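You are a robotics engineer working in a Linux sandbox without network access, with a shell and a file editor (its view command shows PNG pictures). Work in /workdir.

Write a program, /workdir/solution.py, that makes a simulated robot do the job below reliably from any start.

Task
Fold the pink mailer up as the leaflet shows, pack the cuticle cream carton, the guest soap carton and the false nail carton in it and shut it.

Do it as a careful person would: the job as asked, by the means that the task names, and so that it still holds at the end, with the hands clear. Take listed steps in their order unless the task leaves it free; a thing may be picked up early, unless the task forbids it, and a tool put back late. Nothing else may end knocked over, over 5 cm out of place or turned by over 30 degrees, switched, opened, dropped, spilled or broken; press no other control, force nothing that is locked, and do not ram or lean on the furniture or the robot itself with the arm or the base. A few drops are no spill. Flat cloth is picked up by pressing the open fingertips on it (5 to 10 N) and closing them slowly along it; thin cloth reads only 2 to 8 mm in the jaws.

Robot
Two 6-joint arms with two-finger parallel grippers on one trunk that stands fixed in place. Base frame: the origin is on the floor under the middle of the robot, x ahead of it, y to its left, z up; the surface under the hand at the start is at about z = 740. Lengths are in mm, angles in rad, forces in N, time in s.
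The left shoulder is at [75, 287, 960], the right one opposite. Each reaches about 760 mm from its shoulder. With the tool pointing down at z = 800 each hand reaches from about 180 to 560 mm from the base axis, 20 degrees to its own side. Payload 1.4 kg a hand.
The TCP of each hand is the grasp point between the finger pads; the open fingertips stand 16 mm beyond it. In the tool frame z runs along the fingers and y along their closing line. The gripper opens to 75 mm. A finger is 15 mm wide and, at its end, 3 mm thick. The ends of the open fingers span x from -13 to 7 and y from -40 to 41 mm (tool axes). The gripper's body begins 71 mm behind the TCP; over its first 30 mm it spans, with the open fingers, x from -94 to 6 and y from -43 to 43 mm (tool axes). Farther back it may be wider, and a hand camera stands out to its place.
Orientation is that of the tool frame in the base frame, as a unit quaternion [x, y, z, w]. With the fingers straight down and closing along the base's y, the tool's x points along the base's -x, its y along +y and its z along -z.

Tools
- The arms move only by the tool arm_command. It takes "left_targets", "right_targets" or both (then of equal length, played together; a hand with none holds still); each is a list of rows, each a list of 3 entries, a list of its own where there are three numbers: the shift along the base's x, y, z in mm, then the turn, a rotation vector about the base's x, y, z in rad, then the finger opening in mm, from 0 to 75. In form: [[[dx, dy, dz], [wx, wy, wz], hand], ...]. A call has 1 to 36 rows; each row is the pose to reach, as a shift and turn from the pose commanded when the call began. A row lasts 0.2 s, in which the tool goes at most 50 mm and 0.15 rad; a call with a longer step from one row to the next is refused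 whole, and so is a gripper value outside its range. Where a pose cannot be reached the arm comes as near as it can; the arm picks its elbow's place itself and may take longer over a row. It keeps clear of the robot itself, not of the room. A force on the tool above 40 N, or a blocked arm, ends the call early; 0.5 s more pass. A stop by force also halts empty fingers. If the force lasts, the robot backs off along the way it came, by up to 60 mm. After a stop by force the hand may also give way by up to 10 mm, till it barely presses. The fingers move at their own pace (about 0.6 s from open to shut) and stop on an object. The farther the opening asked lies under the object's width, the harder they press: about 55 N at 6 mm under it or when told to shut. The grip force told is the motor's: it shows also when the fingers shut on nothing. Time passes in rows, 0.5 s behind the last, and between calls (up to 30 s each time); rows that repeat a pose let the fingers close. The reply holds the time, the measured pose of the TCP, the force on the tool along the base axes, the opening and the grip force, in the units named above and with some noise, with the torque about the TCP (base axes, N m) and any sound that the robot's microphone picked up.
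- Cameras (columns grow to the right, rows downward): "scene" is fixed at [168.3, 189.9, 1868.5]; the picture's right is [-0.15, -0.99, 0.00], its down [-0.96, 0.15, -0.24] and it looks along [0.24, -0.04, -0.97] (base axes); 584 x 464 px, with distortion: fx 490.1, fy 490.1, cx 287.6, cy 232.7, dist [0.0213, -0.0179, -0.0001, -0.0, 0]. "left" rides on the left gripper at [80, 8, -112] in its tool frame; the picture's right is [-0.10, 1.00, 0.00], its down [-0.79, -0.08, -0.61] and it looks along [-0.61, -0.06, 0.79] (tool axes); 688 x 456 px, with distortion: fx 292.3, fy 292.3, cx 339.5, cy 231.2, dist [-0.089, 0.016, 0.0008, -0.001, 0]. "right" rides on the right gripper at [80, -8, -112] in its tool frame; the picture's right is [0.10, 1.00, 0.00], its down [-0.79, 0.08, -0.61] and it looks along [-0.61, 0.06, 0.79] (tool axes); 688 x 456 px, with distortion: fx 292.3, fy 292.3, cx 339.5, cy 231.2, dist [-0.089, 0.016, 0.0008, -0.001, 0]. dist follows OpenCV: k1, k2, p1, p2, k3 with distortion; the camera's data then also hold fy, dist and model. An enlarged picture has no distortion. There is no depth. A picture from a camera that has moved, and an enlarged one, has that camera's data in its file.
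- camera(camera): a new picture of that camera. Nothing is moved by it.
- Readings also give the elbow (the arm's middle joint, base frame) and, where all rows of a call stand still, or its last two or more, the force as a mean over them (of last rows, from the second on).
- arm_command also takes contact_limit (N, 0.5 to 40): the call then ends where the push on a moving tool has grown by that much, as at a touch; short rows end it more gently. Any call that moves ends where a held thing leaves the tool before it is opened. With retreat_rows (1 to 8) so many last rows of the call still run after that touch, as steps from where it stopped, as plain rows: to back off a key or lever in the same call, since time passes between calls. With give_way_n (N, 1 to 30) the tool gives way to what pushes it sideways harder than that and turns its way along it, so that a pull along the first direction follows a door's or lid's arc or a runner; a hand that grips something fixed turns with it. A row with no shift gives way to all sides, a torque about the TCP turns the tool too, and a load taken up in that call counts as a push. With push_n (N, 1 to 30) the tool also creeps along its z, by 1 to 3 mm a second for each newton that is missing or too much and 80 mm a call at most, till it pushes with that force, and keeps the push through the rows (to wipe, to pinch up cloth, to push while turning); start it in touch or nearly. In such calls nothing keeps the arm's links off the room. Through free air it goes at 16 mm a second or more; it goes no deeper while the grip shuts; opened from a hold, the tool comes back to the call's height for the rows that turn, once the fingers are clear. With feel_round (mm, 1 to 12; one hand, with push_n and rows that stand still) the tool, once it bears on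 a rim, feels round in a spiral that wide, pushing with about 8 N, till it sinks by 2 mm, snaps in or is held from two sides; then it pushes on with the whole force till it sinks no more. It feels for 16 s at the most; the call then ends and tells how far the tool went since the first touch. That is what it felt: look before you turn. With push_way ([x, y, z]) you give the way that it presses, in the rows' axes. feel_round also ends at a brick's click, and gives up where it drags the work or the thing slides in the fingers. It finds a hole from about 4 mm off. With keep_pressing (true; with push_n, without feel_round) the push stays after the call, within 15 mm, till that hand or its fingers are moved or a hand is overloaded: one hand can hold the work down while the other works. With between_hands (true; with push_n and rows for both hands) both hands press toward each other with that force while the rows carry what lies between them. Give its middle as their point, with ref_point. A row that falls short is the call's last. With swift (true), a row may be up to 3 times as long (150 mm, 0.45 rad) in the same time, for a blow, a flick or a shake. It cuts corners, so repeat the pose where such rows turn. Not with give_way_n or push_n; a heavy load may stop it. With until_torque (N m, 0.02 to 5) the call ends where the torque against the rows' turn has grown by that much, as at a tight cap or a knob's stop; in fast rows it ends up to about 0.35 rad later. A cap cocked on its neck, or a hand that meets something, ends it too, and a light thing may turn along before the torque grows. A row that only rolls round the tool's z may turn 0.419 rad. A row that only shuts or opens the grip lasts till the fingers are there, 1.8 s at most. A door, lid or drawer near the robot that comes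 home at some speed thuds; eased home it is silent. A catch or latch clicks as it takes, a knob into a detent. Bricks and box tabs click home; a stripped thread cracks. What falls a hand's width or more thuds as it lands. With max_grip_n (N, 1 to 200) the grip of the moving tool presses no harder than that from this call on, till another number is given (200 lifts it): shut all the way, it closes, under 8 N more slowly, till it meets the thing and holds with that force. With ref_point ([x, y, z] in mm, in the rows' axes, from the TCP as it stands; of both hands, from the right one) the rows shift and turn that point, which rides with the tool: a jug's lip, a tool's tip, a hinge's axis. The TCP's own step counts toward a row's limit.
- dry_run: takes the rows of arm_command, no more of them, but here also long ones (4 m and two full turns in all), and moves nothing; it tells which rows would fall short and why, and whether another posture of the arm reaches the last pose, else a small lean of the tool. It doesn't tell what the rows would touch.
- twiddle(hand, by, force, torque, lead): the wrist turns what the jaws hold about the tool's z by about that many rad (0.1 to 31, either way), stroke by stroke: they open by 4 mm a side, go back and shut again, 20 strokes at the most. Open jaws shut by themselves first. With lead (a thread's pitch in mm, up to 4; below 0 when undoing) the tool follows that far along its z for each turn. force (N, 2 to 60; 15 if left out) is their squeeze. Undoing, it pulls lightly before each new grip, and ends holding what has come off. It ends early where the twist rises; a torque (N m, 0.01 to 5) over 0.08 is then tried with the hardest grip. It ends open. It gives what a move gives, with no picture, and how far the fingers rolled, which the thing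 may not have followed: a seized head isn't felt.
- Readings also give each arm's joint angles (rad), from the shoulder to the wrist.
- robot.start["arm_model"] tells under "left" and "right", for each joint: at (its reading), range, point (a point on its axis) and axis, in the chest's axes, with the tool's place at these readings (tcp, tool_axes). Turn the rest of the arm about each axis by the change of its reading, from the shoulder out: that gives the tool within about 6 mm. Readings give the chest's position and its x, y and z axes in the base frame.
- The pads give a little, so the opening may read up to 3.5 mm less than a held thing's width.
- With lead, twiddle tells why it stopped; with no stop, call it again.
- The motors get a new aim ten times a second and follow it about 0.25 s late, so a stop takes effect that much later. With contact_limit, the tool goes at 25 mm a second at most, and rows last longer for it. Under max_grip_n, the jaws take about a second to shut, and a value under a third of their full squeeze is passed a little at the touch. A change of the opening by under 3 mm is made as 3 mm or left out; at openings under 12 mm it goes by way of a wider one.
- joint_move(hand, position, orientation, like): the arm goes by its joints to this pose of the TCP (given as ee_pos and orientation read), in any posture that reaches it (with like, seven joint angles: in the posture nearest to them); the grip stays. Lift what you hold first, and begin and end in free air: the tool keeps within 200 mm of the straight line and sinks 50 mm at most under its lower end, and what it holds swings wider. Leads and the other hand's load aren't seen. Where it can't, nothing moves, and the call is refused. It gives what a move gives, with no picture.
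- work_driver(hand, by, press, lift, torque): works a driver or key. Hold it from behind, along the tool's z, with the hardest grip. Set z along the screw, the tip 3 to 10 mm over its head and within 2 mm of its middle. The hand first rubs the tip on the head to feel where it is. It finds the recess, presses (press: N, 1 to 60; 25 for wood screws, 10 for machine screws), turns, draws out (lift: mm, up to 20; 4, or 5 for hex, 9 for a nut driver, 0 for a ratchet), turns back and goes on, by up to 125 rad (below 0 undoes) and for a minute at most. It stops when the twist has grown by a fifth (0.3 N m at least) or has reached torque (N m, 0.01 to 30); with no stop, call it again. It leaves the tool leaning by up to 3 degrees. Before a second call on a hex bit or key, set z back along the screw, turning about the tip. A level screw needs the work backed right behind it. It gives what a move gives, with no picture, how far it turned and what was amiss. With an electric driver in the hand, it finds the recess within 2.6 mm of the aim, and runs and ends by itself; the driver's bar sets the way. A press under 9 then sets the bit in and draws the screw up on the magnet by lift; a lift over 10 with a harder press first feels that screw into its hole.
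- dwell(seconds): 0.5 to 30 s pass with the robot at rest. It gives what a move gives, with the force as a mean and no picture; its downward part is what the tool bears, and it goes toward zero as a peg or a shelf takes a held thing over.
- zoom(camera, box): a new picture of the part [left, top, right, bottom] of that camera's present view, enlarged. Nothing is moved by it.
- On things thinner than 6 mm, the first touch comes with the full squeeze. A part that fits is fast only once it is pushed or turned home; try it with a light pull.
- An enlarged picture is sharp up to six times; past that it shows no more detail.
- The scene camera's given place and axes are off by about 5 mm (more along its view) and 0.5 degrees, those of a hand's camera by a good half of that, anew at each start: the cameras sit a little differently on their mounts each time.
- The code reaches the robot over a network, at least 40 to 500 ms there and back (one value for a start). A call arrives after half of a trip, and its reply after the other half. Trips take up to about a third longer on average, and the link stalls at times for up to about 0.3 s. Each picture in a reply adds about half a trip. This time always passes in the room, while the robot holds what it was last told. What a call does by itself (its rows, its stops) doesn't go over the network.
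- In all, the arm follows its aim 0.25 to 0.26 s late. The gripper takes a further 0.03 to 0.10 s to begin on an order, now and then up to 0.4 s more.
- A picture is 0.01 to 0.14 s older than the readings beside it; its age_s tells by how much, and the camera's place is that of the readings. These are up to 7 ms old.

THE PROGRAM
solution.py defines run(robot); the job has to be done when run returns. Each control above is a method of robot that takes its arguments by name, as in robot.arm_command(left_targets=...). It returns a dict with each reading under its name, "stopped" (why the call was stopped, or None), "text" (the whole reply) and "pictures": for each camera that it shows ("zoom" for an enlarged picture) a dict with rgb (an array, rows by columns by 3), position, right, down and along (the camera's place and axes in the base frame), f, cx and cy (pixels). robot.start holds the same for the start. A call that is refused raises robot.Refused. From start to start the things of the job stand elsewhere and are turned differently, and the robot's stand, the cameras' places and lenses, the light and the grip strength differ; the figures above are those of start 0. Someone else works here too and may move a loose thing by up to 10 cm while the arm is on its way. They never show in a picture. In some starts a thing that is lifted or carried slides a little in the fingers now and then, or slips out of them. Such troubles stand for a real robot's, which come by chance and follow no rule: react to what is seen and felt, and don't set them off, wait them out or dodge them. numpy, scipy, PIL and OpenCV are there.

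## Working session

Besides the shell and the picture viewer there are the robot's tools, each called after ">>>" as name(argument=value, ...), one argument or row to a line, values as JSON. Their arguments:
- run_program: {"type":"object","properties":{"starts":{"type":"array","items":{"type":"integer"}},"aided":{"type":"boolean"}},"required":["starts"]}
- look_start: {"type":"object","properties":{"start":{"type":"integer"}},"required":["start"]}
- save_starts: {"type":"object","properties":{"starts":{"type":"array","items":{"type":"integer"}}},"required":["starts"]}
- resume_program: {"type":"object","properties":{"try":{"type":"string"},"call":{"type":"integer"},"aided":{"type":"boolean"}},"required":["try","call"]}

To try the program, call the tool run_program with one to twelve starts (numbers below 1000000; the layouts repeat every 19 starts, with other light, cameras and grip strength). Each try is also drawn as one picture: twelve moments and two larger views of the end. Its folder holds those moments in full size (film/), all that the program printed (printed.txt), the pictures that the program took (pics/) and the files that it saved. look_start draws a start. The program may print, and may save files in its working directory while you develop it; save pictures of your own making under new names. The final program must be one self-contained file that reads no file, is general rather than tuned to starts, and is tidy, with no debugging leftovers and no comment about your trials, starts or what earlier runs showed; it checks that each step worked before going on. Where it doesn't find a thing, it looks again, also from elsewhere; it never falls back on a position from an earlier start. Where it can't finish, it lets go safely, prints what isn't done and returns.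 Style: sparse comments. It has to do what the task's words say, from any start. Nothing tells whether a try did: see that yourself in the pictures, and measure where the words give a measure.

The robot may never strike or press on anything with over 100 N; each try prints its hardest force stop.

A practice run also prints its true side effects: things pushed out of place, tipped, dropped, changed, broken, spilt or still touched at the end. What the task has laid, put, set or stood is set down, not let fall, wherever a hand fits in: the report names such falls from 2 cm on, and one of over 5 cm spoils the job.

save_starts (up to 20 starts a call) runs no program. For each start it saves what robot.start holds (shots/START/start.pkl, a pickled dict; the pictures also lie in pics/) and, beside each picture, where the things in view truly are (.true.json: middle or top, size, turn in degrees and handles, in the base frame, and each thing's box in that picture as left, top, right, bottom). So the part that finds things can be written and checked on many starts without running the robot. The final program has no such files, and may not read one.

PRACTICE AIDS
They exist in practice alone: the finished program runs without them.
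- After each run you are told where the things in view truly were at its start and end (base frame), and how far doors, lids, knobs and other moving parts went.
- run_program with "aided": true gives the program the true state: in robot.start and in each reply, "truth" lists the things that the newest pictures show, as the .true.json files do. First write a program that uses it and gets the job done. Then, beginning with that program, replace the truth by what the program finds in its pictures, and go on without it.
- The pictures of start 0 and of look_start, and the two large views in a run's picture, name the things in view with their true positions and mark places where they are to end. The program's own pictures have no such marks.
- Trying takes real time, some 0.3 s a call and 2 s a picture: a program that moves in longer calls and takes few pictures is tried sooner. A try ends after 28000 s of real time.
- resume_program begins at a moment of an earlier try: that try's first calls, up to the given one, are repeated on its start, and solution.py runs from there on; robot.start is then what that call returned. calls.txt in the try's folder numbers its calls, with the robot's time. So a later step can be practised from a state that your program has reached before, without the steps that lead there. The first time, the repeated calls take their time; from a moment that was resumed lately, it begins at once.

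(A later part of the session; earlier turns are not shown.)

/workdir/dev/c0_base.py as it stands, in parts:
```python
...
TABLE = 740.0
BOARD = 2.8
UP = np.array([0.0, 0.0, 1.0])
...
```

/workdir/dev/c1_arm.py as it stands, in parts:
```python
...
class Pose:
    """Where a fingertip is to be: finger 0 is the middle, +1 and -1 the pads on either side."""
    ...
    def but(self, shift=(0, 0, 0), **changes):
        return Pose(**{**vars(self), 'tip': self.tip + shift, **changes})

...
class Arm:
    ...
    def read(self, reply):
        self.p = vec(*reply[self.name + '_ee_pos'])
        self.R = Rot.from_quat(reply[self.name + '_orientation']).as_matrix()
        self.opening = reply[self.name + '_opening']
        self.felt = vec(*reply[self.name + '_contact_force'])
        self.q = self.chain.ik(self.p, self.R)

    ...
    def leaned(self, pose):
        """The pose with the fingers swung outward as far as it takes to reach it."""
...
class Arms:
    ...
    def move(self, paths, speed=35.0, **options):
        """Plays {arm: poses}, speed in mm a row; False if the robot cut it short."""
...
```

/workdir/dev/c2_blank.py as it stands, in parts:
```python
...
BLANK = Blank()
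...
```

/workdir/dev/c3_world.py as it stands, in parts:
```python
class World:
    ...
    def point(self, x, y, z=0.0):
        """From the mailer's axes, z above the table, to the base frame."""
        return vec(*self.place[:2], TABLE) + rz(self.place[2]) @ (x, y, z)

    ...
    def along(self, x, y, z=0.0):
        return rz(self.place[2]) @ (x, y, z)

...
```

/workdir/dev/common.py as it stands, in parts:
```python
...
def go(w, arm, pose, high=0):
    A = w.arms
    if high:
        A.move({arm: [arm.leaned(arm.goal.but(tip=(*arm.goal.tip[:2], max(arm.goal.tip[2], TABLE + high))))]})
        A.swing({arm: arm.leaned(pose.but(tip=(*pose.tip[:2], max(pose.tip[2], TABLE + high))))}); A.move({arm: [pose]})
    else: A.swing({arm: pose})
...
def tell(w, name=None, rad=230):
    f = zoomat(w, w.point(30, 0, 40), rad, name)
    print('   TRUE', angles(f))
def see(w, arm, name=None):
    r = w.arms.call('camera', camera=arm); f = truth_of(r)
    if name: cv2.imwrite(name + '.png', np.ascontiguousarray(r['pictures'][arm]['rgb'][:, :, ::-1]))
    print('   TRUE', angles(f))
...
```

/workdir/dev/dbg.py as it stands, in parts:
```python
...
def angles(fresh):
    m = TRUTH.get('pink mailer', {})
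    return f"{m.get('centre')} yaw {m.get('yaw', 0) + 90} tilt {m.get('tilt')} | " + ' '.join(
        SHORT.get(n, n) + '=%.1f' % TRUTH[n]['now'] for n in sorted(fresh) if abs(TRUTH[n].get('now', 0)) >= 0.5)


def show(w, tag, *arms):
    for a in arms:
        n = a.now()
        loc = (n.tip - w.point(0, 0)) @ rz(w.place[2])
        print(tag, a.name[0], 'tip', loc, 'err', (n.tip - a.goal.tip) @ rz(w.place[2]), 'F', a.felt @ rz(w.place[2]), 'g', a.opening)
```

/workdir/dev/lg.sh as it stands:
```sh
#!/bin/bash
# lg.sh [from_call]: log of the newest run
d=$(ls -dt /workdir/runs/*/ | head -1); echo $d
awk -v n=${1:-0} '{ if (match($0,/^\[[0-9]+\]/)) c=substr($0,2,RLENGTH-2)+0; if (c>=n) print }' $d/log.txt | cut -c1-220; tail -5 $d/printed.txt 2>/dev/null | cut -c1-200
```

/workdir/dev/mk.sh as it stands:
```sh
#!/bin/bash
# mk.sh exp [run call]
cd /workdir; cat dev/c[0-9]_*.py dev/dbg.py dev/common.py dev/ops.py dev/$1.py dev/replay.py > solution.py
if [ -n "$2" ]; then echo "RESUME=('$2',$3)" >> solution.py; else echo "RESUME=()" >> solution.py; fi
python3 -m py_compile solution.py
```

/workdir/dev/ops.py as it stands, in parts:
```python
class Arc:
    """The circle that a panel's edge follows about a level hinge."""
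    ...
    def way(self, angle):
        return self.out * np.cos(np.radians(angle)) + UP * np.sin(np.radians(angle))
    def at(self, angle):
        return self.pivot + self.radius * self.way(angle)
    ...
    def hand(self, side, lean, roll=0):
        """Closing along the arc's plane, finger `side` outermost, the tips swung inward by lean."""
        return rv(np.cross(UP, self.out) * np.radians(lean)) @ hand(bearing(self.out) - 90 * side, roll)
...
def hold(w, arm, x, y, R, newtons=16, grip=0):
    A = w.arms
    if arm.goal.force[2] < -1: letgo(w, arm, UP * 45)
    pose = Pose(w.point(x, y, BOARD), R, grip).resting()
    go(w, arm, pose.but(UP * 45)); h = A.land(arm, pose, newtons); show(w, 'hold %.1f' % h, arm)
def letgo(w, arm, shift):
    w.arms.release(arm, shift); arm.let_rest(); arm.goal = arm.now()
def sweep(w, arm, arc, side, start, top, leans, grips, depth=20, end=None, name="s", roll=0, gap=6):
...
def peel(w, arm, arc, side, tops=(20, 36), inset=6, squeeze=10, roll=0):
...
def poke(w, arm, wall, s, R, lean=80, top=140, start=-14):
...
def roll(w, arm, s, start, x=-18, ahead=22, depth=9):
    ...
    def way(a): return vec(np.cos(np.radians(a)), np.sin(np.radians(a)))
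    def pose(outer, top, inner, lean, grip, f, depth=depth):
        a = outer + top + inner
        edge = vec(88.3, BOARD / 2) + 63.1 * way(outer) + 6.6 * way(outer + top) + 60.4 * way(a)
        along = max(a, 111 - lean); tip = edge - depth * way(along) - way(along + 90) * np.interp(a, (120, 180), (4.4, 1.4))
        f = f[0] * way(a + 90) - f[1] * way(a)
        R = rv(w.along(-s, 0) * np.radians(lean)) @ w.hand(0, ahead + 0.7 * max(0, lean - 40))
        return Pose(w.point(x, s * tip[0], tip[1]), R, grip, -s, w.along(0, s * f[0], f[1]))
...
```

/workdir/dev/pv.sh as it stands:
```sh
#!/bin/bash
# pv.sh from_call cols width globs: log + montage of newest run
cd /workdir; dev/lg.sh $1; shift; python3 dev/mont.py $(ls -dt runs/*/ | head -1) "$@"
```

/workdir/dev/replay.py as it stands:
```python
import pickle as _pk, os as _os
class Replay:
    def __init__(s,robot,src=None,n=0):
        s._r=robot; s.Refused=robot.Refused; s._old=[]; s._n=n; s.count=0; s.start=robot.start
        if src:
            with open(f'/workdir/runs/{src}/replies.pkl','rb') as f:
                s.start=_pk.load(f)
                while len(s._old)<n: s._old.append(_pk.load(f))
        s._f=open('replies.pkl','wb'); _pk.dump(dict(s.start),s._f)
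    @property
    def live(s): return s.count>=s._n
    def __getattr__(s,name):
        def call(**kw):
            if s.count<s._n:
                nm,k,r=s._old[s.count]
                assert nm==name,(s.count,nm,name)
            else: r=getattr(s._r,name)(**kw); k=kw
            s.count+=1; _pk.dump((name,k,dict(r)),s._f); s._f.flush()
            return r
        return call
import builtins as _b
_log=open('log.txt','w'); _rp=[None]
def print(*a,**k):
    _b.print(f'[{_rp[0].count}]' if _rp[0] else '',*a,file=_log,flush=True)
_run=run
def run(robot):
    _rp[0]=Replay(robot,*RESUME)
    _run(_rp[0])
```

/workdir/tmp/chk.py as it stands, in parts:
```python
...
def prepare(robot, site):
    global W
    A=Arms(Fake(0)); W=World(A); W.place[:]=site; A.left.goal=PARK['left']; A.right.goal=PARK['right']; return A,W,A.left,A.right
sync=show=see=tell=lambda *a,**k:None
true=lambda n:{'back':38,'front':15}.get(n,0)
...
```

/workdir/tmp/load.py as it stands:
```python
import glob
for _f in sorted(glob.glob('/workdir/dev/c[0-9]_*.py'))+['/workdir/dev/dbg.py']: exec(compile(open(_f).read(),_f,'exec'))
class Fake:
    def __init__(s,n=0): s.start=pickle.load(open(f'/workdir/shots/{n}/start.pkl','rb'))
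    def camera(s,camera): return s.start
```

View /workdir/tmp/a.png

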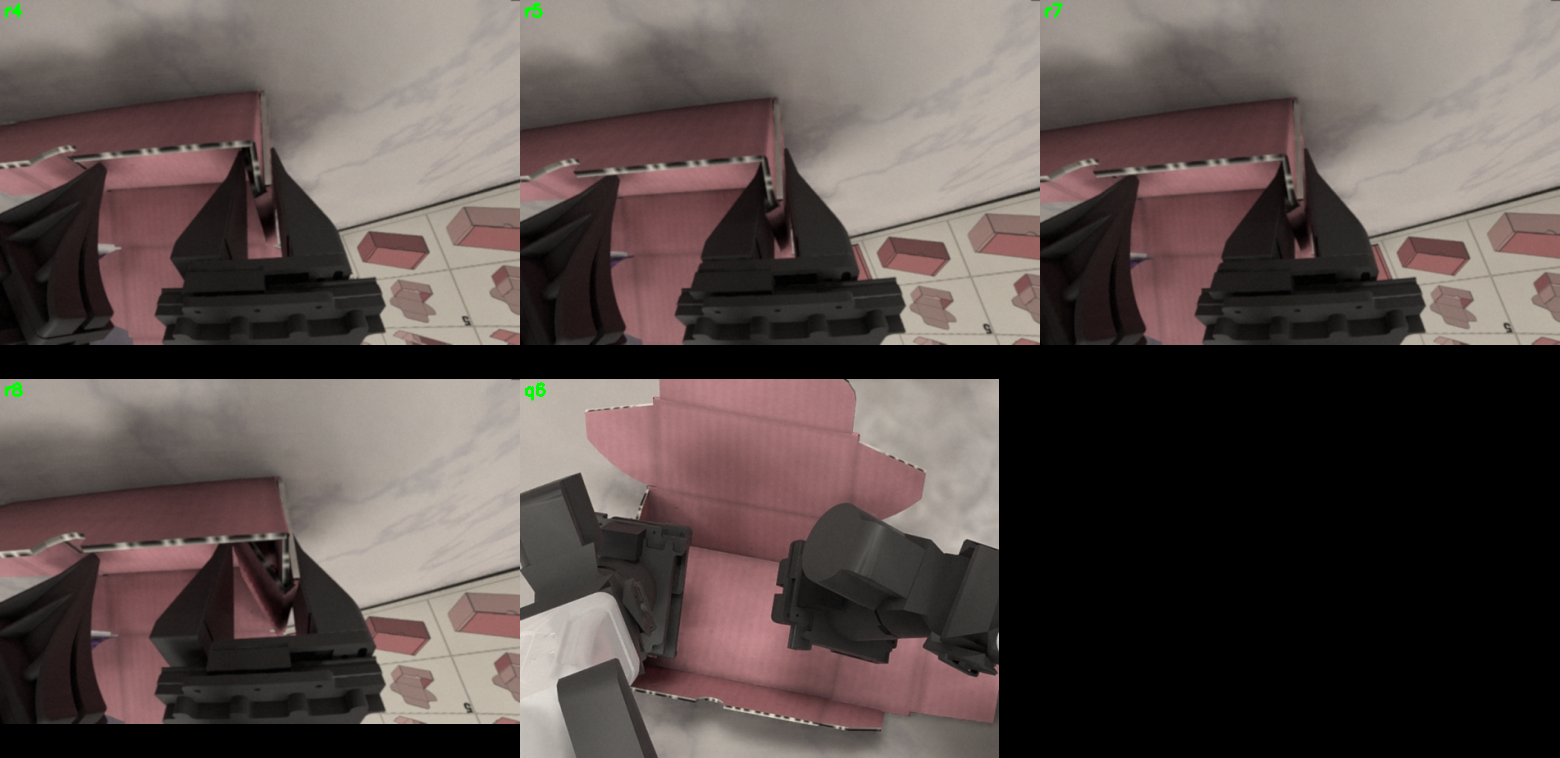

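```bash
cd /workdir && cat dev/mont.py && cat tmp/chk.py
cat > dev/e25.py <<'E'
def squash(w, L, arc, tops=((150, 8), (156, 12), (161, 14))):
    A = w.arms
    def pose(a, n):
        tip = arc.at(a) - 11 * arc.way(a) - arc.way(a + 90) * BOARD / 2
        return Pose(tip, arc.hand(1, 20, 0), 28, 1, arc.way(a + 90) * n)
    for a, n in tops:
        ok = A.move({L: [pose(a, n)]}, 4); show(w, 'p', L); see(w, 'left')
        if not ok: break
    A.move({L: [pose(b, 5 * max(0, b - 85) / 75) for b in np.linspace(a, 75, 12)]}, 12)
    letgo(w, L, UP * 50 + w.along(-8, 0))
def squash_back(w, L, start, tops=((140, 8), (148, 12), (153, 16), (157, 18))):
    A = w.arms; arc = Arc(w, (51.5, 45), (1, 0), 52, 300); R = w.hand(90, -10)
    def pose(a, n):
        tip = arc.at(a) - arc.way(a + 90) * 4
        if a < 122:
            tip = arc.at(122) - arc.way(212) * 4; z = tip[2] - TABLE
            x = max(51.5 + (z + h) / np.tan(np.radians(a)) + half for h, half in ((0, 4), (89, 54), (160, 48)))
            tip = w.point(x, 45, z)
        return Pose(tip, R, 0, 0, arc.way(a + 90) * n)
    p0 = pose(start - 4, 0)
    go(w, L, L.leaned(p0.but(w.along(-20, 150, 100)))); go(w, L, L.leaned(p0.but(w.along(0, 150, 0)))); A.move({L: [L.leaned(p0)]}); see(w, 'left', 'c0'); tell(w, 'c1')
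    A.move({L: [L.leaned(pose(a, np.interp(a, (start, 122), (0, 3)))) for a in np.linspace(start, 122, 10)]}, 12); show(w, 'up', L); see(w, 'left', 'c2')
    for a, n in tops:
        ok = A.move({L: [pose(a, n)]}, 4); show(w, 'p', L); see(w, 'left')
        if not ok: break
    tell(w, 'c3')
    A.move({L: [L.leaned(pose(b, 4 * max(0, b - 85) / 75)) for b in np.linspace(a, 72, 16)]}, 12)
    A.move({L: [L.leaned(L.goal.but(w.along(0, 150, 0))), L.leaned(L.goal.but(w.along(-40, 150, 80)))]})
def run(robot):
    A, w, L, R = prepare(robot, (345, 260, -15))
    go(w, R, R.leaned(Pose(w.point(60, -200, 120), w.hand(80, 30), 0)))
    peel(w, L, Arc(w, (-51.5, -45), (-1, 0), 62.1, 350), 1)
    hold(w, R, 97, -55, w.hand(100, 42, 0), 24)
    sweep(w, L, Arc(w, (51.5, -45), (-1, 0), 162, 380), 1, 6, 88, ((0, 60), (3, 10)), ((20, 50), (75, 14)), 11, 22, 'a')
    go(w, L, L.leaned(Pose(w.point(-60, 150, 180), w.hand(60), 75)))
    letgo(w, R, UP * 70)
    arc = Arc(w, (51.5, -60), (-1, 0), 55, 0)
    A.move({R: [Pose(arc.at(a), w.hand(90, 40), 0) for a in (70, 45, 30, 15, 8)]}, 12); letgo(w, R, UP * 40); sync(w)
    hold(w, R, 0, -185, w.hand(90, 40, 0), 24, 75); sync(w)
    go(w, L, L.leaned(Pose(w.point(0, 60, 150), w.hand(60), 75)))
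    sweep(w, L, Arc(w, (51.5, 100), (1, 0), 149, 280), -1, true('back'), 142, ((30, 90, 170), (0, 5, 5)), ((40, 80), (75, 30)), 20, None, 'b', gap=13)
    sync(w)
    squash_back(w, L, true('back')); sync(w, 'c4')
    go(w, L, L.leaned(Pose(w.point(-60, 150, 150), w.hand(0), 75)))
    go(w, L, L.leaned(Pose(w.point(-80, 0, 150), w.hand(0), 75)))
    sweep(w, L, Arc(w, (-51.5, -55), (-1, 0), 62.1, 300), 1, true('front'), 142, ((20, 90, 170), (3, 12, 20)), ((30, 70), (75, 28)), 11, False, 'd')
    sync(w); squash(w, L, Arc(w, (-51.5, -55), (-1, 0), 62.1, 300), ((150, 8), (156, 12))); sync(w, 'e')
E
dev/mk.sh e25 052_start0 157
```

```text
import sys,cv2,numpy as np,glob,os
# usage: mont.py dir cols width names...
d=sys.argv[1]; cols=int(sys.argv[2]); W=int(sys.argv[3]); fs=[]
for n in sys.argv[4:]: fs+=sorted(glob.glob(os.path.join(d,n+'.png')))
ims=[]
for f in fs:
    im=cv2.imread(f); H=int(W*0.73); k=min(W/im.shape[1],H/im.shape[0]); im=cv2.resize(im,None,fx=k,fy=k,interpolation=cv2.INTER_AREA if k<1 else cv2.INTER_CUBIC)
    o=np.zeros((H,W,3),np.uint8); o[:im.shape[0],:im.shape[1]]=im[:H,:W]; cv2.putText(o,os.path.basename(f)[:-4],(4,16),0,0.55,(0,255,0),2); ims.append(o)
while len(ims)%cols: ims.append(ims[0]*0)
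cv2.imwrite('/workdir/tmp/a.png',np.vstack([np.hstack(ims[i:i+cols]) for i in range(0,len(ims),cols)]))
# offline reach check: runs dev/$1.py with a robot that follows commands exactly
import sys
exec(open('tmp/load.py').read())
for _f in ('dev/common.py','dev/ops.py',f'dev/{sys.argv[1]}.py'): exec(compile(open(_f).read(),_f,'exec'))
def _move(self, paths, speed=35, **o):
    for arm, path in paths.items():
        for p in path:
            q=arm.joints(p); s=arm.chain.slack(q)
            if s<0.04 or q[2]+ (2.98-arm.chain.limits[2][1])>2.75: print('  !!',arm.name,((p.tip-W.point(0,0))@rz(W.place[2])).round(),'slack %.2f'%s,'q3 %.2f'%(q[2]+2.98-arm.chain.limits[2][1]),np.degrees(q).round())
        arm.goal=path[-1]; arm.q=arm.joints(arm.goal); arm.felt=UP*10
    return True
Arms.land=lambda s,a,p,n:(_move(s,{a:[p.but(force=-UP*n)]}),0)[1]; Arms.move=_move; Arms.settle=lambda *a,**k:None
def prepare(robot, site):
    global W
    A=Arms(Fake(0)); W=World(A); W.place[:]=site; A.left.goal=PARK['left']; A.right.goal=PARK['right']; return A,W,A.left,A.right
sync=show=see=tell=lambda *a,**k:None
true=lambda n:{'back':38,'front':15}.get(n,0)
Arms.reply={"text":""}
run(None)
```

>>> resume_program(
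  try="052_start0",
  call=157,
  aided=true,
)

```text
start 0: the program ran to its end; ended at 372 s after 77 calls; force stops 0; side effects: gift right inner is still touched; picture: runs/053_start0/film.png
truly, at the start (base frame, mm): pink mailer middle [381.0, 204.0, 741.0], turned -89.0 degrees; cuticle cream carton middle [433.0, -132.0, 753.0], turned 134.0 degrees; pink mailer top [385.0, 204.0, 743.0], turned -89.0 degrees; guest soap carton middle [389.0, -173.0, 752.0], turned 134.0 degrees; false nail carton middle [344.0, -216.0, 752.0], turned 134.0 degrees; gift tray middle [389.0, -173.0, 746.0], turned 134.0 degrees; pink mailer right front ear middle [301.0, 95.0, 741.0], turned to -0.0 degrees (shut 90.0, open 0.0); pink mailer right inner wall middle [384.0, 15.0, 741.0], turned to -0.0 degrees (shut 90.0, open 0.0); pink mailer front wall middle [299.0, 202.0, 741.0], turned to 0.0 degrees (shut 90.0, open 0.0); pink mailer right outer wall middle [383.0, 84.0, 741.0], turned to -0.0 degrees (shut 90.0, open 0.0); pink mailer right wall top middle [383.0, 49.0, 741.0], turned to -0.0 degrees (shut 90.0, open 0.0); pink mailer right back ear middle [464.0, 97.0, 741.0], turned to 0.0 degrees (shut 90.0, open 0.0); pink mailer left front ear middle [298.0, 310.0, 741.0], turned to -0.0 degrees (shut 90.0, open 0.0); pink mailer back wall middle [464.0, 205.0, 741.0], turned to -0.0 degrees (shut 90.0, open 0.0); pink mailer left outer wall middle [379.0, 324.0, 741.0], turned to -0.0 degrees (shut 90.0, open 0.0); pink mailer left wall top middle [379.0, 358.0, 741.0], turned to -0.0 degrees (shut 90.0, open 0.0)
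truly, at the end (base frame, mm): pink mailer middle [355.0, 263.0, 742.0], turned -108.0 degrees; cuticle cream carton middle [433.0, -132.0, 753.0], turned 134.0 degrees; pink mailer top [359.0, 262.0, 743.0], turned -108.0 degrees; guest soap carton middle [389.0, -173.0, 752.0], turned 134.0 degrees; false nail carton middle [344.0, -216.0, 752.0], turned 134.0 degrees; pink mailer right inner wall middle [297.0, 83.0, 741.0], turned to 0.2 degrees (shut 90.0, open 0.0); pink mailer right wall top middle [308.0, 116.0, 741.0], turned to -0.2 degrees (shut 90.0, open 0.0); pink mailer right outer wall middle [318.0, 149.0, 742.0], turned to 0.0 degrees (shut 90.0, open 0.0); pink mailer front wall middle [303.0, 280.0, 773.0], turned to 84.8 degrees (shut 90.0, open 0.0); pink mailer right front ear middle [266.0, 179.0, 771.0], turned to -12.8 degrees (shut 90.0, open 0.0); pink mailer right back ear middle [381.0, 144.0, 771.0], turned to -23.6 degrees (shut 90.0, open 0.0); pink mailer right lid wing middle [376.0, 151.0, 854.0], turned to 0.1 degrees (shut 90.0, open 0.0); pink mailer lid middle [406.0, 247.0, 854.0], turned to 1.2 degrees (shut 90.0, open 0.0); pink mailer tuck flap middle [407.0, 246.0, 932.0], turned to -0.1 degrees (shut 90.0, open 0.0); pink mailer back wall middle [405.0, 247.0, 773.0], turned to 88.2 degrees (shut 90.0, open 0.0); pink mailer left front ear middle [331.0, 383.0, 771.0], turned to -12.8 degrees (shut 90.0, open 0.0)
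truly, parts that move: pink mailer right front ear turns from 90 (shut) to 0 (open) degrees: -0 at the start, -26 to 0.1 on the way, -12.8 at the end; pink mailer right inner wall turns from 90 (shut) to 0 (open) degrees: -0 at the start, -0 to 1.1 on the way, 0.2 at the end; pink mailer front wall turns from 90 (shut) to 0 (open) degrees: 0 at the start, 0 to 149.1 on the way, 84.8 at the end; pink mailer right outer wall turns from 90 (shut) to 0 (open) degrees: -0 at the start, -1.5 to 0.9 on the way, 0 at the end; pink mailer right wall top turns from 90 (shut) to 0 (open) degrees: -0 at the start, -0.2 to 0.8 on the way, -0.2 at the end; pink mailer right back ear turns from 90 (shut) to 0 (open) degrees: 0 at the start, -38.4 to 0.2 on the way, -23.6 at the end; pink mailer left front ear turns from 90 (shut) to 0 (open) degrees: -0 at the start, -26 to 0.1 on the way, -12.8 at the end; pink mailer back wall turns from 90 (shut) to 0 (open) degrees: -0 at the start, -0 to 152.2 on the way, 88.2 at the end
```

```bash
cd /workdir && dev/lg.sh 158
```

```text
/workdir/runs/053_start0/
[162]    SYNC [346.0, 263.0, 741.0] yaw -16.0 tilt 0 | back=34.0 front=18.1 outerR=0.6
[175] hold -2.6 r tip [  -2.  -185.9    0.2] err [-2.5 -5.2 -3.9] F [ 0.2  0.1 18.6] g 74.9
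[176]    SYNC [347.0, 266.0, 742.0] yaw -16.0 tilt 0 | back=34.0
[184]    TRUE [347.0, 266.0, 742.0] yaw -16.0 tilt 0 | back=35.0
[185] swept l tip [ 56.2  99.9 133.9] err [-1.2 -0.1  3.7] F [ 4.4  0.4 -0.6] g 31.2
[186]    TRUE [347.0, 266.0, 742.0] yaw -16.0 tilt 0 | back=84.0 wingL=3.1 lid=5.5
[187] swept l tip [-51.5 100.1  86.3] err [-2.2  0.1  4.4] F [ 3.  -0.1  0.3] g 31.2
[188]    TRUE [347.0, 266.0, 742.0] yaw -16.0 tilt 0 | wingL=4.4 lid=8.2 bearR=-0.8
[189]    TRUE [347.0, 266.0, 742.0] yaw -16.0 tilt 0 | wingL=4.4 lid=8.2 bearR=-1.0
[192]    TRUE [347.0, 266.0, 742.0] yaw -16.0 tilt 0 | back=68.4 bearL=-1.2 wingL=1.4 lid=1.2 bearR=-1.2
[193]    SYNC [347.0, 266.0, 742.0] yaw -16.0 tilt 0 | back=68.4 bearL=-1.2 wingL=1.4 lid=1.2 bearR=-1.2
[197]    TRUE [347.0, 266.0, 742.0] yaw -16.0 tilt 0 | back=68.4 bearL=-1.2 wingL=1.4 lid=1.2 bearR=-1.2
[198]    TRUE [347.0, 266.0, 742.0] yaw -16.0 tilt 0 | back=68.4 bearL=-1.2 wingL=1.4 lid=1.2 bearR=-1.2
[199] up l tip [20.7 47.5 47.4] err [-6.7  2.5 -0.2] F [ 4.5  0.4 -1.2] g 0.0
[200]    TRUE [347.0, 266.0, 742.0] yaw -16.0 tilt 0 | back=125.7 bearL=-1.2 wingL=1.5 lid=1.4 bearR=-1.2
[201] p l tip [ 8.7 47.7 38.5] err [-5.6  2.7  0.6] F [7.1 1.4 8.1] g 0.0
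[202]    TRUE [347.0, 266.0, 741.0] yaw -16.0 tilt 0 | back=140.0 front=18.0 bearL=-6.1 wingL=1.5 lid=1.4 bearR=-6.1
[203] p l tip [ 3.9 47.  34.4] err [-5.6  2.   2.1] F [ 3.8 -0.3 19.3] g 0.0
[204]    TRUE [347.0, 266.0, 741.0] yaw -16.0 tilt 0 | back=144.6 front=18.0 bearL=-14.8 wingL=1.5 lid=1.4 bearR=-14.8
[205] p l tip [ 1.6 47.5 31.2] err [-5.4  2.5  2.6] F [ 8.3  0.9 22.7] g 0.0
[206]    TRUE [347.0, 266.0, 741.0] yaw -16.0 tilt 0 | back=148.5 front=18.0 bearL=-25.7 wingL=1.5 lid=1.4 bearR=-25.7
[207] p l tip [ 0.2 47.2 28.6] err [-5.   2.2  3.2] F [ 7.   1.6 25.3] g 0.0
[208]    TRUE [347.0, 266.0, 741.0] yaw -16.0 tilt 0 | back=151.3 front=18.0 bearL=-34.9 wingL=1.5 lid=1.4 bearR=-34.9
[209]    TRUE [347.0, 266.0, 741.0] yaw -16.0 tilt 0 | back=152.2 front=18.0 bearL=-38.4 wingL=1.5 lid=1.4 bearR=-38.4
[212]    SYNC [347.0, 266.0, 742.0] yaw -16.0 tilt 0 | back=89.4 bearL=-23.7 wingL=1.5 bearR=-23.7
[221]    TRUE [347.0, 266.0, 742.0] yaw -16.0 tilt 0 | back=89.3 front=19.5 lid=1.2 bearR=-23.6
[222] swept l tip [-54.4 -53.7  54.8] err [7.3 1.3 3.3] F [-3.   1.7  0. ] g 35.0
[223]    TRUE [355.0, 263.0, 745.0] yaw -18.0 tilt 1 | back=88.2 front=80.2 lid=1.2 bearR=-23.6 innerR=0.9 outerR=-1.0 topR=0.8
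[224] swept l tip [ -5.8 -54.3  37.6] err [6.3 0.7 3.7] F [-1.8  0.8  8. ] g 29.3
[225]    TRUE [355.0, 263.0, 741.0] yaw -18.0 tilt 0 | back=88.2 front=137.2 fearL=-2.2 lid=1.2 bearR=-23.6 fearR=-2.2
[226]    TRUE [355.0, 263.0, 741.0] yaw -18.0 tilt 0 | back=88.2 front=137.4 fearL=-3.0 lid=1.2 bearR=-23.6 fearR=-3.0
[227]    SYNC [355.0, 263.0, 741.0] yaw -18.0 tilt 0 | back=88.2 front=137.4 fearL=-3.3 lid=1.2 bearR=-23.6 fearR=-3.3
[228] p l tip [ -8.5 -56.1  31.5] err [-0.6 -1.1  3.4] F [-9.   2.1 24.1] g 29.3
[229]    TRUE [355.0, 263.0, 741.0] yaw -18.0 tilt 0 | back=88.2 front=144.3 fearL=-13.1 lid=1.2 bearR=-23.6 fearR=-13.1
[230] p l tip [ -6.7 -55.7  27.7] err [-1.3 -0.7  4.2] F [-12.4   4.5  26.1] g 29.3
[231]    TRUE [355.0, 263.0, 741.0] yaw -18.0 tilt 0 | back=88.2 front=149.1 fearL=-26.0 lid=1.2 bearR=-23.6 fearR=-26.0
[234]    SYNC [355.0, 263.0, 742.0] yaw -18.0 tilt 0 | back=88.2 front=84.8 fearL=-12.8 lid=1.2 bearR=-23.6 fearR=-12.8
```

```bash
cd /workdir
cp dev/e25.py dev/e26.py && cat >> dev/e26.py <<'E'
    go(w, L, L.leaned(Pose(w.point(-40, 220, 170), w.hand(90), 0)))
    letgo(w, R, UP * 100); A.move({R: [R.goal.but(grip=0)] * 3}); sync(w)
    hold(w, R, 0, -50, w.hand(90, 40, 0), 24); sync(w)
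    poke(w, L, 'front', 1, w.hand(90, -27), true('front'), 140, true('fearL') - 14)
    poke(w, L, 'back', 1, w.hand(90, -27), true('back'), 140, true('bearL') - 14)
    A.move({L: [L.goal.but(w.along(0, 40, 60))]}); sync(w)
    peel(w, L, Arc(w, (-20, 153), (0, 1), 65.4, 200), 1, (22, 31), 4, 7, 22); sync(w, 'z')
    roll(w, L, 1, w.angles[BLANK.index['innerL']] + w.angles[BLANK.index['topL']])
E
dev/mk.sh e26 053_start0 234
```

```text
(no output)
```

>>> resume_program(
  try="053_start0",
  call=234,
  aided=true,
)

```text
start 0: the program crashed; ended at 470 s after 62 calls; force stops 0; side effects: gift is still touched; picture: runs/054_start0/film.png
truly, at the start (base frame, mm): pink mailer middle [381.0, 204.0, 741.0], turned -89.0 degrees; cuticle cream carton middle [433.0, -132.0, 753.0], turned 134.0 degrees; pink mailer top [385.0, 204.0, 743.0], turned -89.0 degrees; guest soap carton middle [389.0, -173.0, 752.0], turned 134.0 degrees; false nail carton middle [344.0, -216.0, 752.0], turned 134.0 degrees; gift tray middle [389.0, -173.0, 746.0], turned 134.0 degrees; pink mailer right front ear middle [301.0, 95.0, 741.0], turned to -0.0 degrees (shut 90.0, open 0.0); pink mailer right inner wall middle [384.0, 15.0, 741.0], turned to -0.0 degrees (shut 90.0, open 0.0); pink mailer front wall middle [299.0, 202.0, 741.0], turned to 0.0 degrees (shut 90.0, open 0.0); pink mailer right outer wall middle [383.0, 84.0, 741.0], turned to -0.0 degrees (shut 90.0, open 0.0); pink mailer right wall top middle [383.0, 49.0, 741.0], turned to -0.0 degrees (shut 90.0, open 0.0); pink mailer right back ear middle [464.0, 97.0, 741.0], turned to 0.0 degrees (shut 90.0, open 0.0); pink mailer left front ear middle [298.0, 310.0, 741.0], turned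 to -0.0 degrees (shut 90.0, open 0.0); pink mailer back wall middle [464.0, 205.0, 741.0], turned to -0.0 degrees (shut 90.0, open 0.0); pink mailer left outer wall middle [379.0, 324.0, 741.0], turned to -0.0 degrees (shut 90.0, open 0.0); pink mailer left wall top middle [379.0, 358.0, 741.0], turned to -0.0 degrees (shut 90.0, open 0.0)
truly, at the end (base frame, mm): pink mailer middle [357.0, 266.0, 741.0], turned -108.0 degrees; cuticle cream carton middle [433.0, -132.0, 753.0], turned 134.0 degrees; pink mailer top [361.0, 265.0, 743.0], turned -108.0 degrees; guest soap carton middle [389.0, -173.0, 752.0], turned 134.0 degrees; false nail carton middle [344.0, -216.0, 752.0], turned 134.0 degrees; pink mailer right outer wall middle [321.0, 152.0, 742.0], turned to 0.0 degrees (shut 90.0, open 0.0); pink mailer left inner wall middle [415.0, 446.0, 745.0], turned to 8.5 degrees (shut 90.0, open 0.0); pink mailer right front ear middle [266.0, 183.0, 770.0], turned to -12.7 degrees (shut 90.0, open 0.0); pink mailer right back ear middle [387.0, 146.0, 770.0], turned to -23.6 degrees (shut 90.0, open 0.0); pink mailer left wall top middle [405.0, 414.0, 742.0], turned to -1.5 degrees (shut 90.0, open 0.0); pink mailer back wall middle [411.0, 249.0, 773.0], turned to 81.7 degrees (shut 90.0, open 0.0); pink mailer front wall middle [303.0, 284.0, 772.0], turned to 80.4 degrees (shut 90.0, open 0.0); pink mailer right wall top middle [310.0, 119.0, 742.0], turned to -0.2 degrees (shut 90.0, open 0.0); pink mailer left outer wall middle [394.0, 380.0, 742.0], turned to 0.2 degrees (shut 90.0, open 0.0); pink mailer left front ear middle [352.0, 363.0, 775.0], turned to 75.3 degrees (shut 90.0, open 0.0); pink mailer right lid wing middle [390.0, 150.0, 853.0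], turned to 0.1 degrees (shut 90.0, open 0.0)
truly, parts that move: pink mailer right front ear turns from 90 (shut) to 0 (open) degrees: -0 at the start, -26 to 0.1 on the way, -12.7 at the end; pink mailer right inner wall turns from 90 (shut) to 0 (open) degrees: -0 at the start, -0 to 1.1 on the way, 0.2 at the end; pink mailer front wall turns from 90 (shut) to 0 (open) degrees: 0 at the start, 0 to 149.1 on the way, 80.4 at the end; pink mailer right outer wall turns from 90 (shut) to 0 (open) degrees: -0 at the start, -1.5 to 0.9 on the way, 0 at the end; pink mailer right wall top turns from 90 (shut) to 0 (open) degrees: -0 at the start, -0.2 to 0.8 on the way, -0.2 at the end; pink mailer right back ear turns from 90 (shut) to 0 (open) degrees: 0 at the start, -38.4 to 0.2 on the way, -23.6 at the end; pink mailer left front ear turns from 90 (shut) to 0 (open) degrees: -0 at the start, -26 to 143.5 on the way, 75.3 at the end; pink mailer back wall turns from 90 (shut) to 0 (open) degrees: -0 at the start, -0 to 152.2 on the way, 81.7 at the end
Traceback (most recent call last):
  File "solution.py", line 945, in run
    _run(_rp[0])
    ~~~~^^^^^^^^
  File "solution.py", line 917, in run
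    roll(w, L, 1, w.angles[BLANK.index['innerL']] + w.angles[BLANK.index['topL']])
    ~~~~^^^^^^^^^^^^^^^^^^^^^^^^^^^^^^^^^^^^^^^^^^^^^^^^^^^^^^^^^^^^^^^^^^^^^^^^^^
  File "solution.py", line 845, in roll
    go(w, arm, p0.but(UP * 40 + w.along(0, s * 15))); A.move({arm: [p0]}, 15); A.settle(arm)
    ~~^^^^^^^^^^^^^^^^^^^^^^^^^^^^^^^^^^^^^^^^^^^^^^
  File "solution.py", line 722, in go
    else: A.swing({arm: pose})
          ~~~~~~~^^^^^^^^^^^^^
  File "solution.py", line 281, in swing
    return self.move(paths, 45)
           ~~~~~~~~~^^^^^^^^^^^
  File "solution.py", line 256, in move
    raise Failed(f'the {arm.name} hand cannot reach {pose.tip.round()}')
<run_path>.Failed: the left hand cannot reach [414. 501. 784.]
```

```bash
cd /workdir && dev/pv.sh 235 4 400 'p?' 'r?' q6
```

```text
/workdir/runs/054_start0/
[238]    SYNC [355.0, 263.0, 742.0] yaw -18.0 tilt 0 | fearL=-12.8 wingL=1.5 lid=1.2 bearR=-23.6 fearR=-12.8
[252] hold -0.9 r tip [ -1.4 -48.2   1.7] err [-2.5 -3.7 -4. ] F [-3.  -1.3 22.2] g 0.0
[253]    SYNC [357.0, 266.0, 741.0] yaw -18.0 tilt 0 | back=88.1 front=84.8 bearL=-23.6 wingL=1.5 lid=1.2 bearR=-23.6 fearR=-12.8
[259] fearL l tip [-24.5 114.7  14. ] err [ 2.9 -1.1  0.9] F [-4.  -1.9  1.1] g 0.0
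[260]    TRUE [357.0, 266.0, 741.0] yaw -18.0 tilt 0 | back=88.1 front=84.7 bearL=-23.6 fearL=51.8 bearR=-23.6 fearR=-12.8
[261] fearL l tip [-26.9  55.5  15.7] err [-5.3 -4.5  2. ] F [ 2.5  3.4 -2.5] g 0.0
[262]    TRUE [357.0, 266.0, 741.0] yaw -18.0 tilt 0 | back=88.1 front=80.7 bearL=-23.6 fearL=143.5 bearR=-23.6 fearR=-12.8
[264]    TRUE [357.0, 266.0, 741.0] yaw -18.0 tilt 0 | back=88.1 front=80.4 bearL=-23.6 fearL=75.3 bearR=-23.6 fearR=-12.8
[270] bearL l tip [ 18.9 111.   14.6] err [-7.9 -4.8  2.8] F [ 3.8  3.8 -2.2] g 0.0
[271]    TRUE [357.0, 266.0, 741.0] yaw -18.0 tilt 0 | back=89.6 front=80.4 bearL=58.5 fearL=75.3 bearR=-23.6 fearR=-12.8
[272] bearL l tip [21.3 55.5 16.6] err [ 0.2 -4.4  4.7] F [ 2.1  3.2 -2.2] g 0.0
[273]    TRUE [357.0, 266.0, 741.0] yaw -18.0 tilt 0 | back=83.3 front=80.4 bearL=140.5 fearL=75.3 wingL=0.7 bearR=-23.6 fearR=-12.8
[275]    TRUE [357.0, 266.0, 741.0] yaw -18.0 tilt 0 | back=81.7 front=80.4 bearL=73.6 fearL=75.3 bearR=-23.6 fearR=-12.8
[277]    SYNC [357.0, 266.0, 741.0] yaw -18.0 tilt 0 | back=81.7 front=80.4 bearL=73.6 wingL=0.7 bearR=-23.6 fearR=-12.7
[285] land 1.8977552057505136
[285] landed l tip [-21.1 151.    6. ] err [-1.9  0.6 -1. ] F [-0.1 -6.5  9.4] g 74.5
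[286] shut l tip [-21.  155.7   4.7] err [-1.8  5.3 -2.3] F [-0.8 -0.5  8.7] g 61.2
[287] peeled l tip [-19.5 153.    2.5] err [-0.2  2.5 -5.3] F [-2.7 -1.6 25.5] g 58.9
[288]    TRUE [357.0, 266.0, 741.0] yaw -18.0 tilt 0 | back=81.7 front=80.4 bearL=73.6 fearL=75.3 innerL=21.6 bearR=-23.6 fearR=-12.7
[290] shut l tip [-20.1 155.7   4.2] err [-0.8  5.3 -2.8] F [ 0.  -1.  15.8] g 58.1
[291] peeled l tip [-19.7 152.6   2.7] err [-0.4  2.2 -5.4] F [-1.3  3.  11.9] g 57.8
[292]    TRUE [357.0, 266.0, 741.0] yaw -18.0 tilt 0 | back=81.7 front=80.4 bearL=73.6 fearL=75.3 innerL=30.9 topL=1.2 bearR=-23.6 fearR=-12.7
[295]    TRUE [357.0, 266.0, 741.0] yaw -18.0 tilt 0 | back=81.7 front=80.4 fearL=75.3 innerL=8.5 topL=-1.5 bearR=-23.6 fearR=-12.7
[296]    SYNC [357.0, 266.0, 741.0] yaw -18.0 tilt 0 | back=81.7 front=80.4 fearL=75.3 innerL=8.5 topL=-1.5 bearR=-23.6 fearR=-12.7
    return self.move(paths, 45)
           ~~~~~~~~~^^^^^^^^^^^
  File "solution.py", line 256, in move
    raise Failed(f'the {arm.name} hand cannot reach {pose.tip.round()}')
<run_path>.Failed: the left hand cannot reach [414. 501. 784.]Traceback (most recent call last):
  File "/workdir/dev/mont.py", line 10, in <module>
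    cv2.imwrite('/workdir/tmp/a.png',np.vstack([np.hstack(ims[i:i+cols]) for i in range(0,len(ims),cols)]))
                                     ~~~~~~~~~^^^^^^^^^^^^^^^^^^^^^^^^^^^^^^^^^^^^^^^^^^^^^^^^^^^^^^^^^^^^
    return _nx.concatenate(arrs, 0, dtype=dtype, casting=casting)
           ~~~~~~~~~~~~~~~^^^^^^^^^^^^^^^^^^^^^^^^^^^^^^^^^^^^^^^
ValueError: need at least one array to concatenate
```

View /workdir/tmp/a.png

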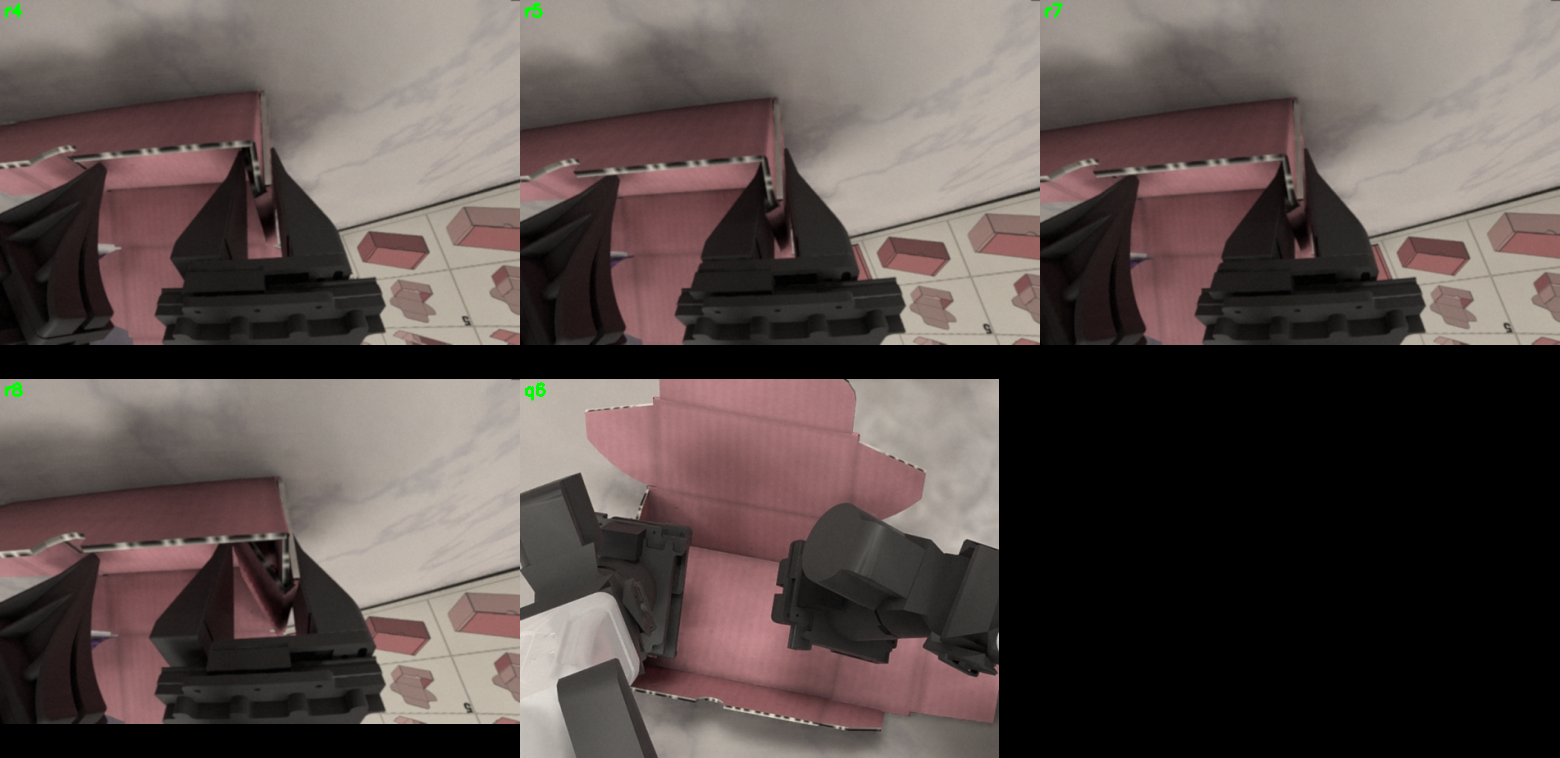

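```bash
cd /workdir && python3 - <<'E'
s=open('dev/mont.py').read()
s=s.replace("while len(ims)%cols","if not ims: cv2.imwrite('/workdir/tmp/a.png',np.zeros((8,8,3),np.uint8)); sys.exit('no pictures')\nwhile len(ims)%cols")
open('dev/mont.py','w').write(s)
s=open('dev/ops.py').read()
s=s.replace("ahead + 0.7 * max(0, lean - 40)","ahead + 0.6 * max(0, lean - 30)")
open('dev/ops.py','w').write(s)
s=open('tmp/chk.py').read()
s=s.replace("W.place[:]=site;","W.place[:]=eval(sys.argv[2]) if len(sys.argv)>2 else site;")
open('tmp/chk.py','w').write(s)
E
python3 tmp/chk.py e26 '(357,266,-18)' 2>&1 | tail -20
```

```text
  !! left [283. 138.  40.] slack -0.14 q3 0.40 [  8.  70. -65. -27. -12.  65.]
  !! left [267. 130.  34.] slack -0.17 q3 0.37 [  8.  71. -66. -22. -11.  65.]
  !! left [251. 122.  29.] slack -0.19 q3 0.35 [  8.  72. -68. -17. -11.  65.]
  !! left [235. 114.  26.] slack -0.22 q3 0.32 [  8.  73. -69. -12. -10.  65.]
  !! left [218. 106.  23.] slack -0.25 q3 0.29 [  8.  74. -71.  -7. -10.  65.]
  !! left [202.  98.  23.] slack -0.27 q3 0.27 [  7.  74. -72.  -2.  -9.  65.]
  !! left [407. 195.  48.] slack -0.30 q3 0.24 [  7.  75. -74.   3.  -9.  64.]
  !! left [-66. -55.  50.] slack 0.23 q3 2.75 [ -3. -17.  70. -73.  -5.  76.]
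  !! left [-66. -55.  50.] slack 0.23 q3 2.75 [ -3. -17.  70. -73.  -5.  76.]
  !! left [ 39. 178.  93.] slack -0.10 q3 0.68 [ 29.  59. -48.  10. -18.  39.]
  !! left [ 75. 177.  92.] slack -0.03 q3 0.76 [ 29.  56. -44.   6. -18.  35.]
land 0
    []
    []
    []
    []
    []
    []
    []
    []
```

```bash
cd /workdir && dev/mk.sh e26 054_start0 296
```

```text
(no output)
```

>>> resume_program(
  try="054_start0",
  call=296,
  aided=true,
)

```text
start 0: the program ran to its end; ended at 527 s after 31 calls; force stops 1, the hardest at 46 N; side effects: gift left side is still touched; gift left inner is still touched; picture: runs/055_start0/film.png
truly, at the start (base frame, mm): pink mailer middle [381.0, 204.0, 741.0], turned -89.0 degrees; cuticle cream carton middle [433.0, -132.0, 753.0], turned 134.0 degrees; pink mailer top [385.0, 204.0, 743.0], turned -89.0 degrees; guest soap carton middle [389.0, -173.0, 752.0], turned 134.0 degrees; false nail carton middle [344.0, -216.0, 752.0], turned 134.0 degrees; gift tray middle [389.0, -173.0, 746.0], turned 134.0 degrees; pink mailer right front ear middle [301.0, 95.0, 741.0], turned to -0.0 degrees (shut 90.0, open 0.0); pink mailer right inner wall middle [384.0, 15.0, 741.0], turned to -0.0 degrees (shut 90.0, open 0.0); pink mailer front wall middle [299.0, 202.0, 741.0], turned to 0.0 degrees (shut 90.0, open 0.0); pink mailer right outer wall middle [383.0, 84.0, 741.0], turned to -0.0 degrees (shut 90.0, open 0.0); pink mailer right wall top middle [383.0, 49.0, 741.0], turned to -0.0 degrees (shut 90.0, open 0.0); pink mailer right back ear middle [464.0, 97.0, 741.0], turned to 0.0 degrees (shut 90.0, open 0.0); pink mailer left front ear middle [298.0, 310.0, 741.0], turned to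 -0.0 degrees (shut 90.0, open 0.0); pink mailer back wall middle [464.0, 205.0, 741.0], turned to -0.0 degrees (shut 90.0, open 0.0); pink mailer left outer wall middle [379.0, 324.0, 741.0], turned to -0.0 degrees (shut 90.0, open 0.0); pink mailer left wall top middle [379.0, 358.0, 741.0], turned to -0.0 degrees (shut 90.0, open 0.0)
truly, at the end (base frame, mm): pink mailer middle [358.0, 278.0, 741.0], turned -110.0 degrees; cuticle cream carton middle [433.0, -132.0, 753.0], turned 134.0 degrees; pink mailer top [362.0, 277.0, 743.0], turned -110.0 degrees; guest soap carton middle [389.0, -173.0, 752.0], turned 134.0 degrees; false nail carton middle [344.0, -216.0, 752.0], turned 134.0 degrees; pink mailer left front ear middle [354.0, 370.0, 775.0], turned to 89.1 degrees (shut 90.0, open 0.0); pink mailer left inner wall middle [382.0, 344.0, 781.0], turned to 101.2 degrees (shut 90.0, open 0.0); pink mailer left outer wall middle [388.0, 362.0, 773.0], turned to 88.7 degrees (shut 90.0, open 0.0); pink mailer left wall top middle [387.0, 360.0, 807.0], turned to 52.8 degrees (shut 90.0, open 0.0); pink mailer right outer wall middle [317.0, 165.0, 742.0], turned to 0.0 degrees (shut 90.0, open 0.0); pink mailer left back ear middle [420.0, 346.0, 775.0], turned to 89.1 degrees (shut 90.0, open 0.0); pink mailer right back ear middle [385.0, 156.0, 769.0], turned to -23.6 degrees (shut 90.0, open 0.0); pink mailer right front ear middle [263.0, 198.0, 770.0], turned to -12.7 degrees (shut 90.0, open 0.0); pink mailer front wall middle [304.0, 297.0, 772.0], turned to 78.7 degrees (shut 90.0, open 0.0); pink mailer right wall top middle [306.0, 132.0, 742.0], turned to -0.2 degrees (shut 90.0, open 0.0); pink mailer back wall middle [412.0, 258.0, 773.0],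 turned to 78.9 degrees (shut 90.0, open 0.0)
truly, parts that move: pink mailer right front ear turns from 90 (shut) to 0 (open) degrees: -0 at the start, -12.8 to -0 on the way, -12.7 at the end; pink mailer right inner wall turns from 90 (shut) to 0 (open) degrees: -0 at the start, -0 to 0.2 on the way, 0.2 at the end; pink mailer front wall turns from 90 (shut) to 0 (open) degrees: 0 at the start, 0 to 84.8 on the way, 78.7 at the end; pink mailer right outer wall turns from 90 (shut) to 0 (open) degrees: -0 at the start, -0 to 0.8 on the way, 0 at the end; pink mailer right wall top turns from 90 (shut) to 0 (open) degrees: -0 at the start, -0.2 to -0 on the way, -0.2 at the end; pink mailer right back ear turns from 90 (shut) to 0 (open) degrees: 0 at the start, -23.6 to 0 on the way, -23.6 at the end; pink mailer left front ear turns from 90 (shut) to 0 (open) degrees: -0 at the start, -12.8 to 143.5 on the way, 89.1 at the end; pink mailer back wall turns from 90 (shut) to 0 (open) degrees: -0 at the start, -0 to 90.6 on the way, 78.9 at the end
```

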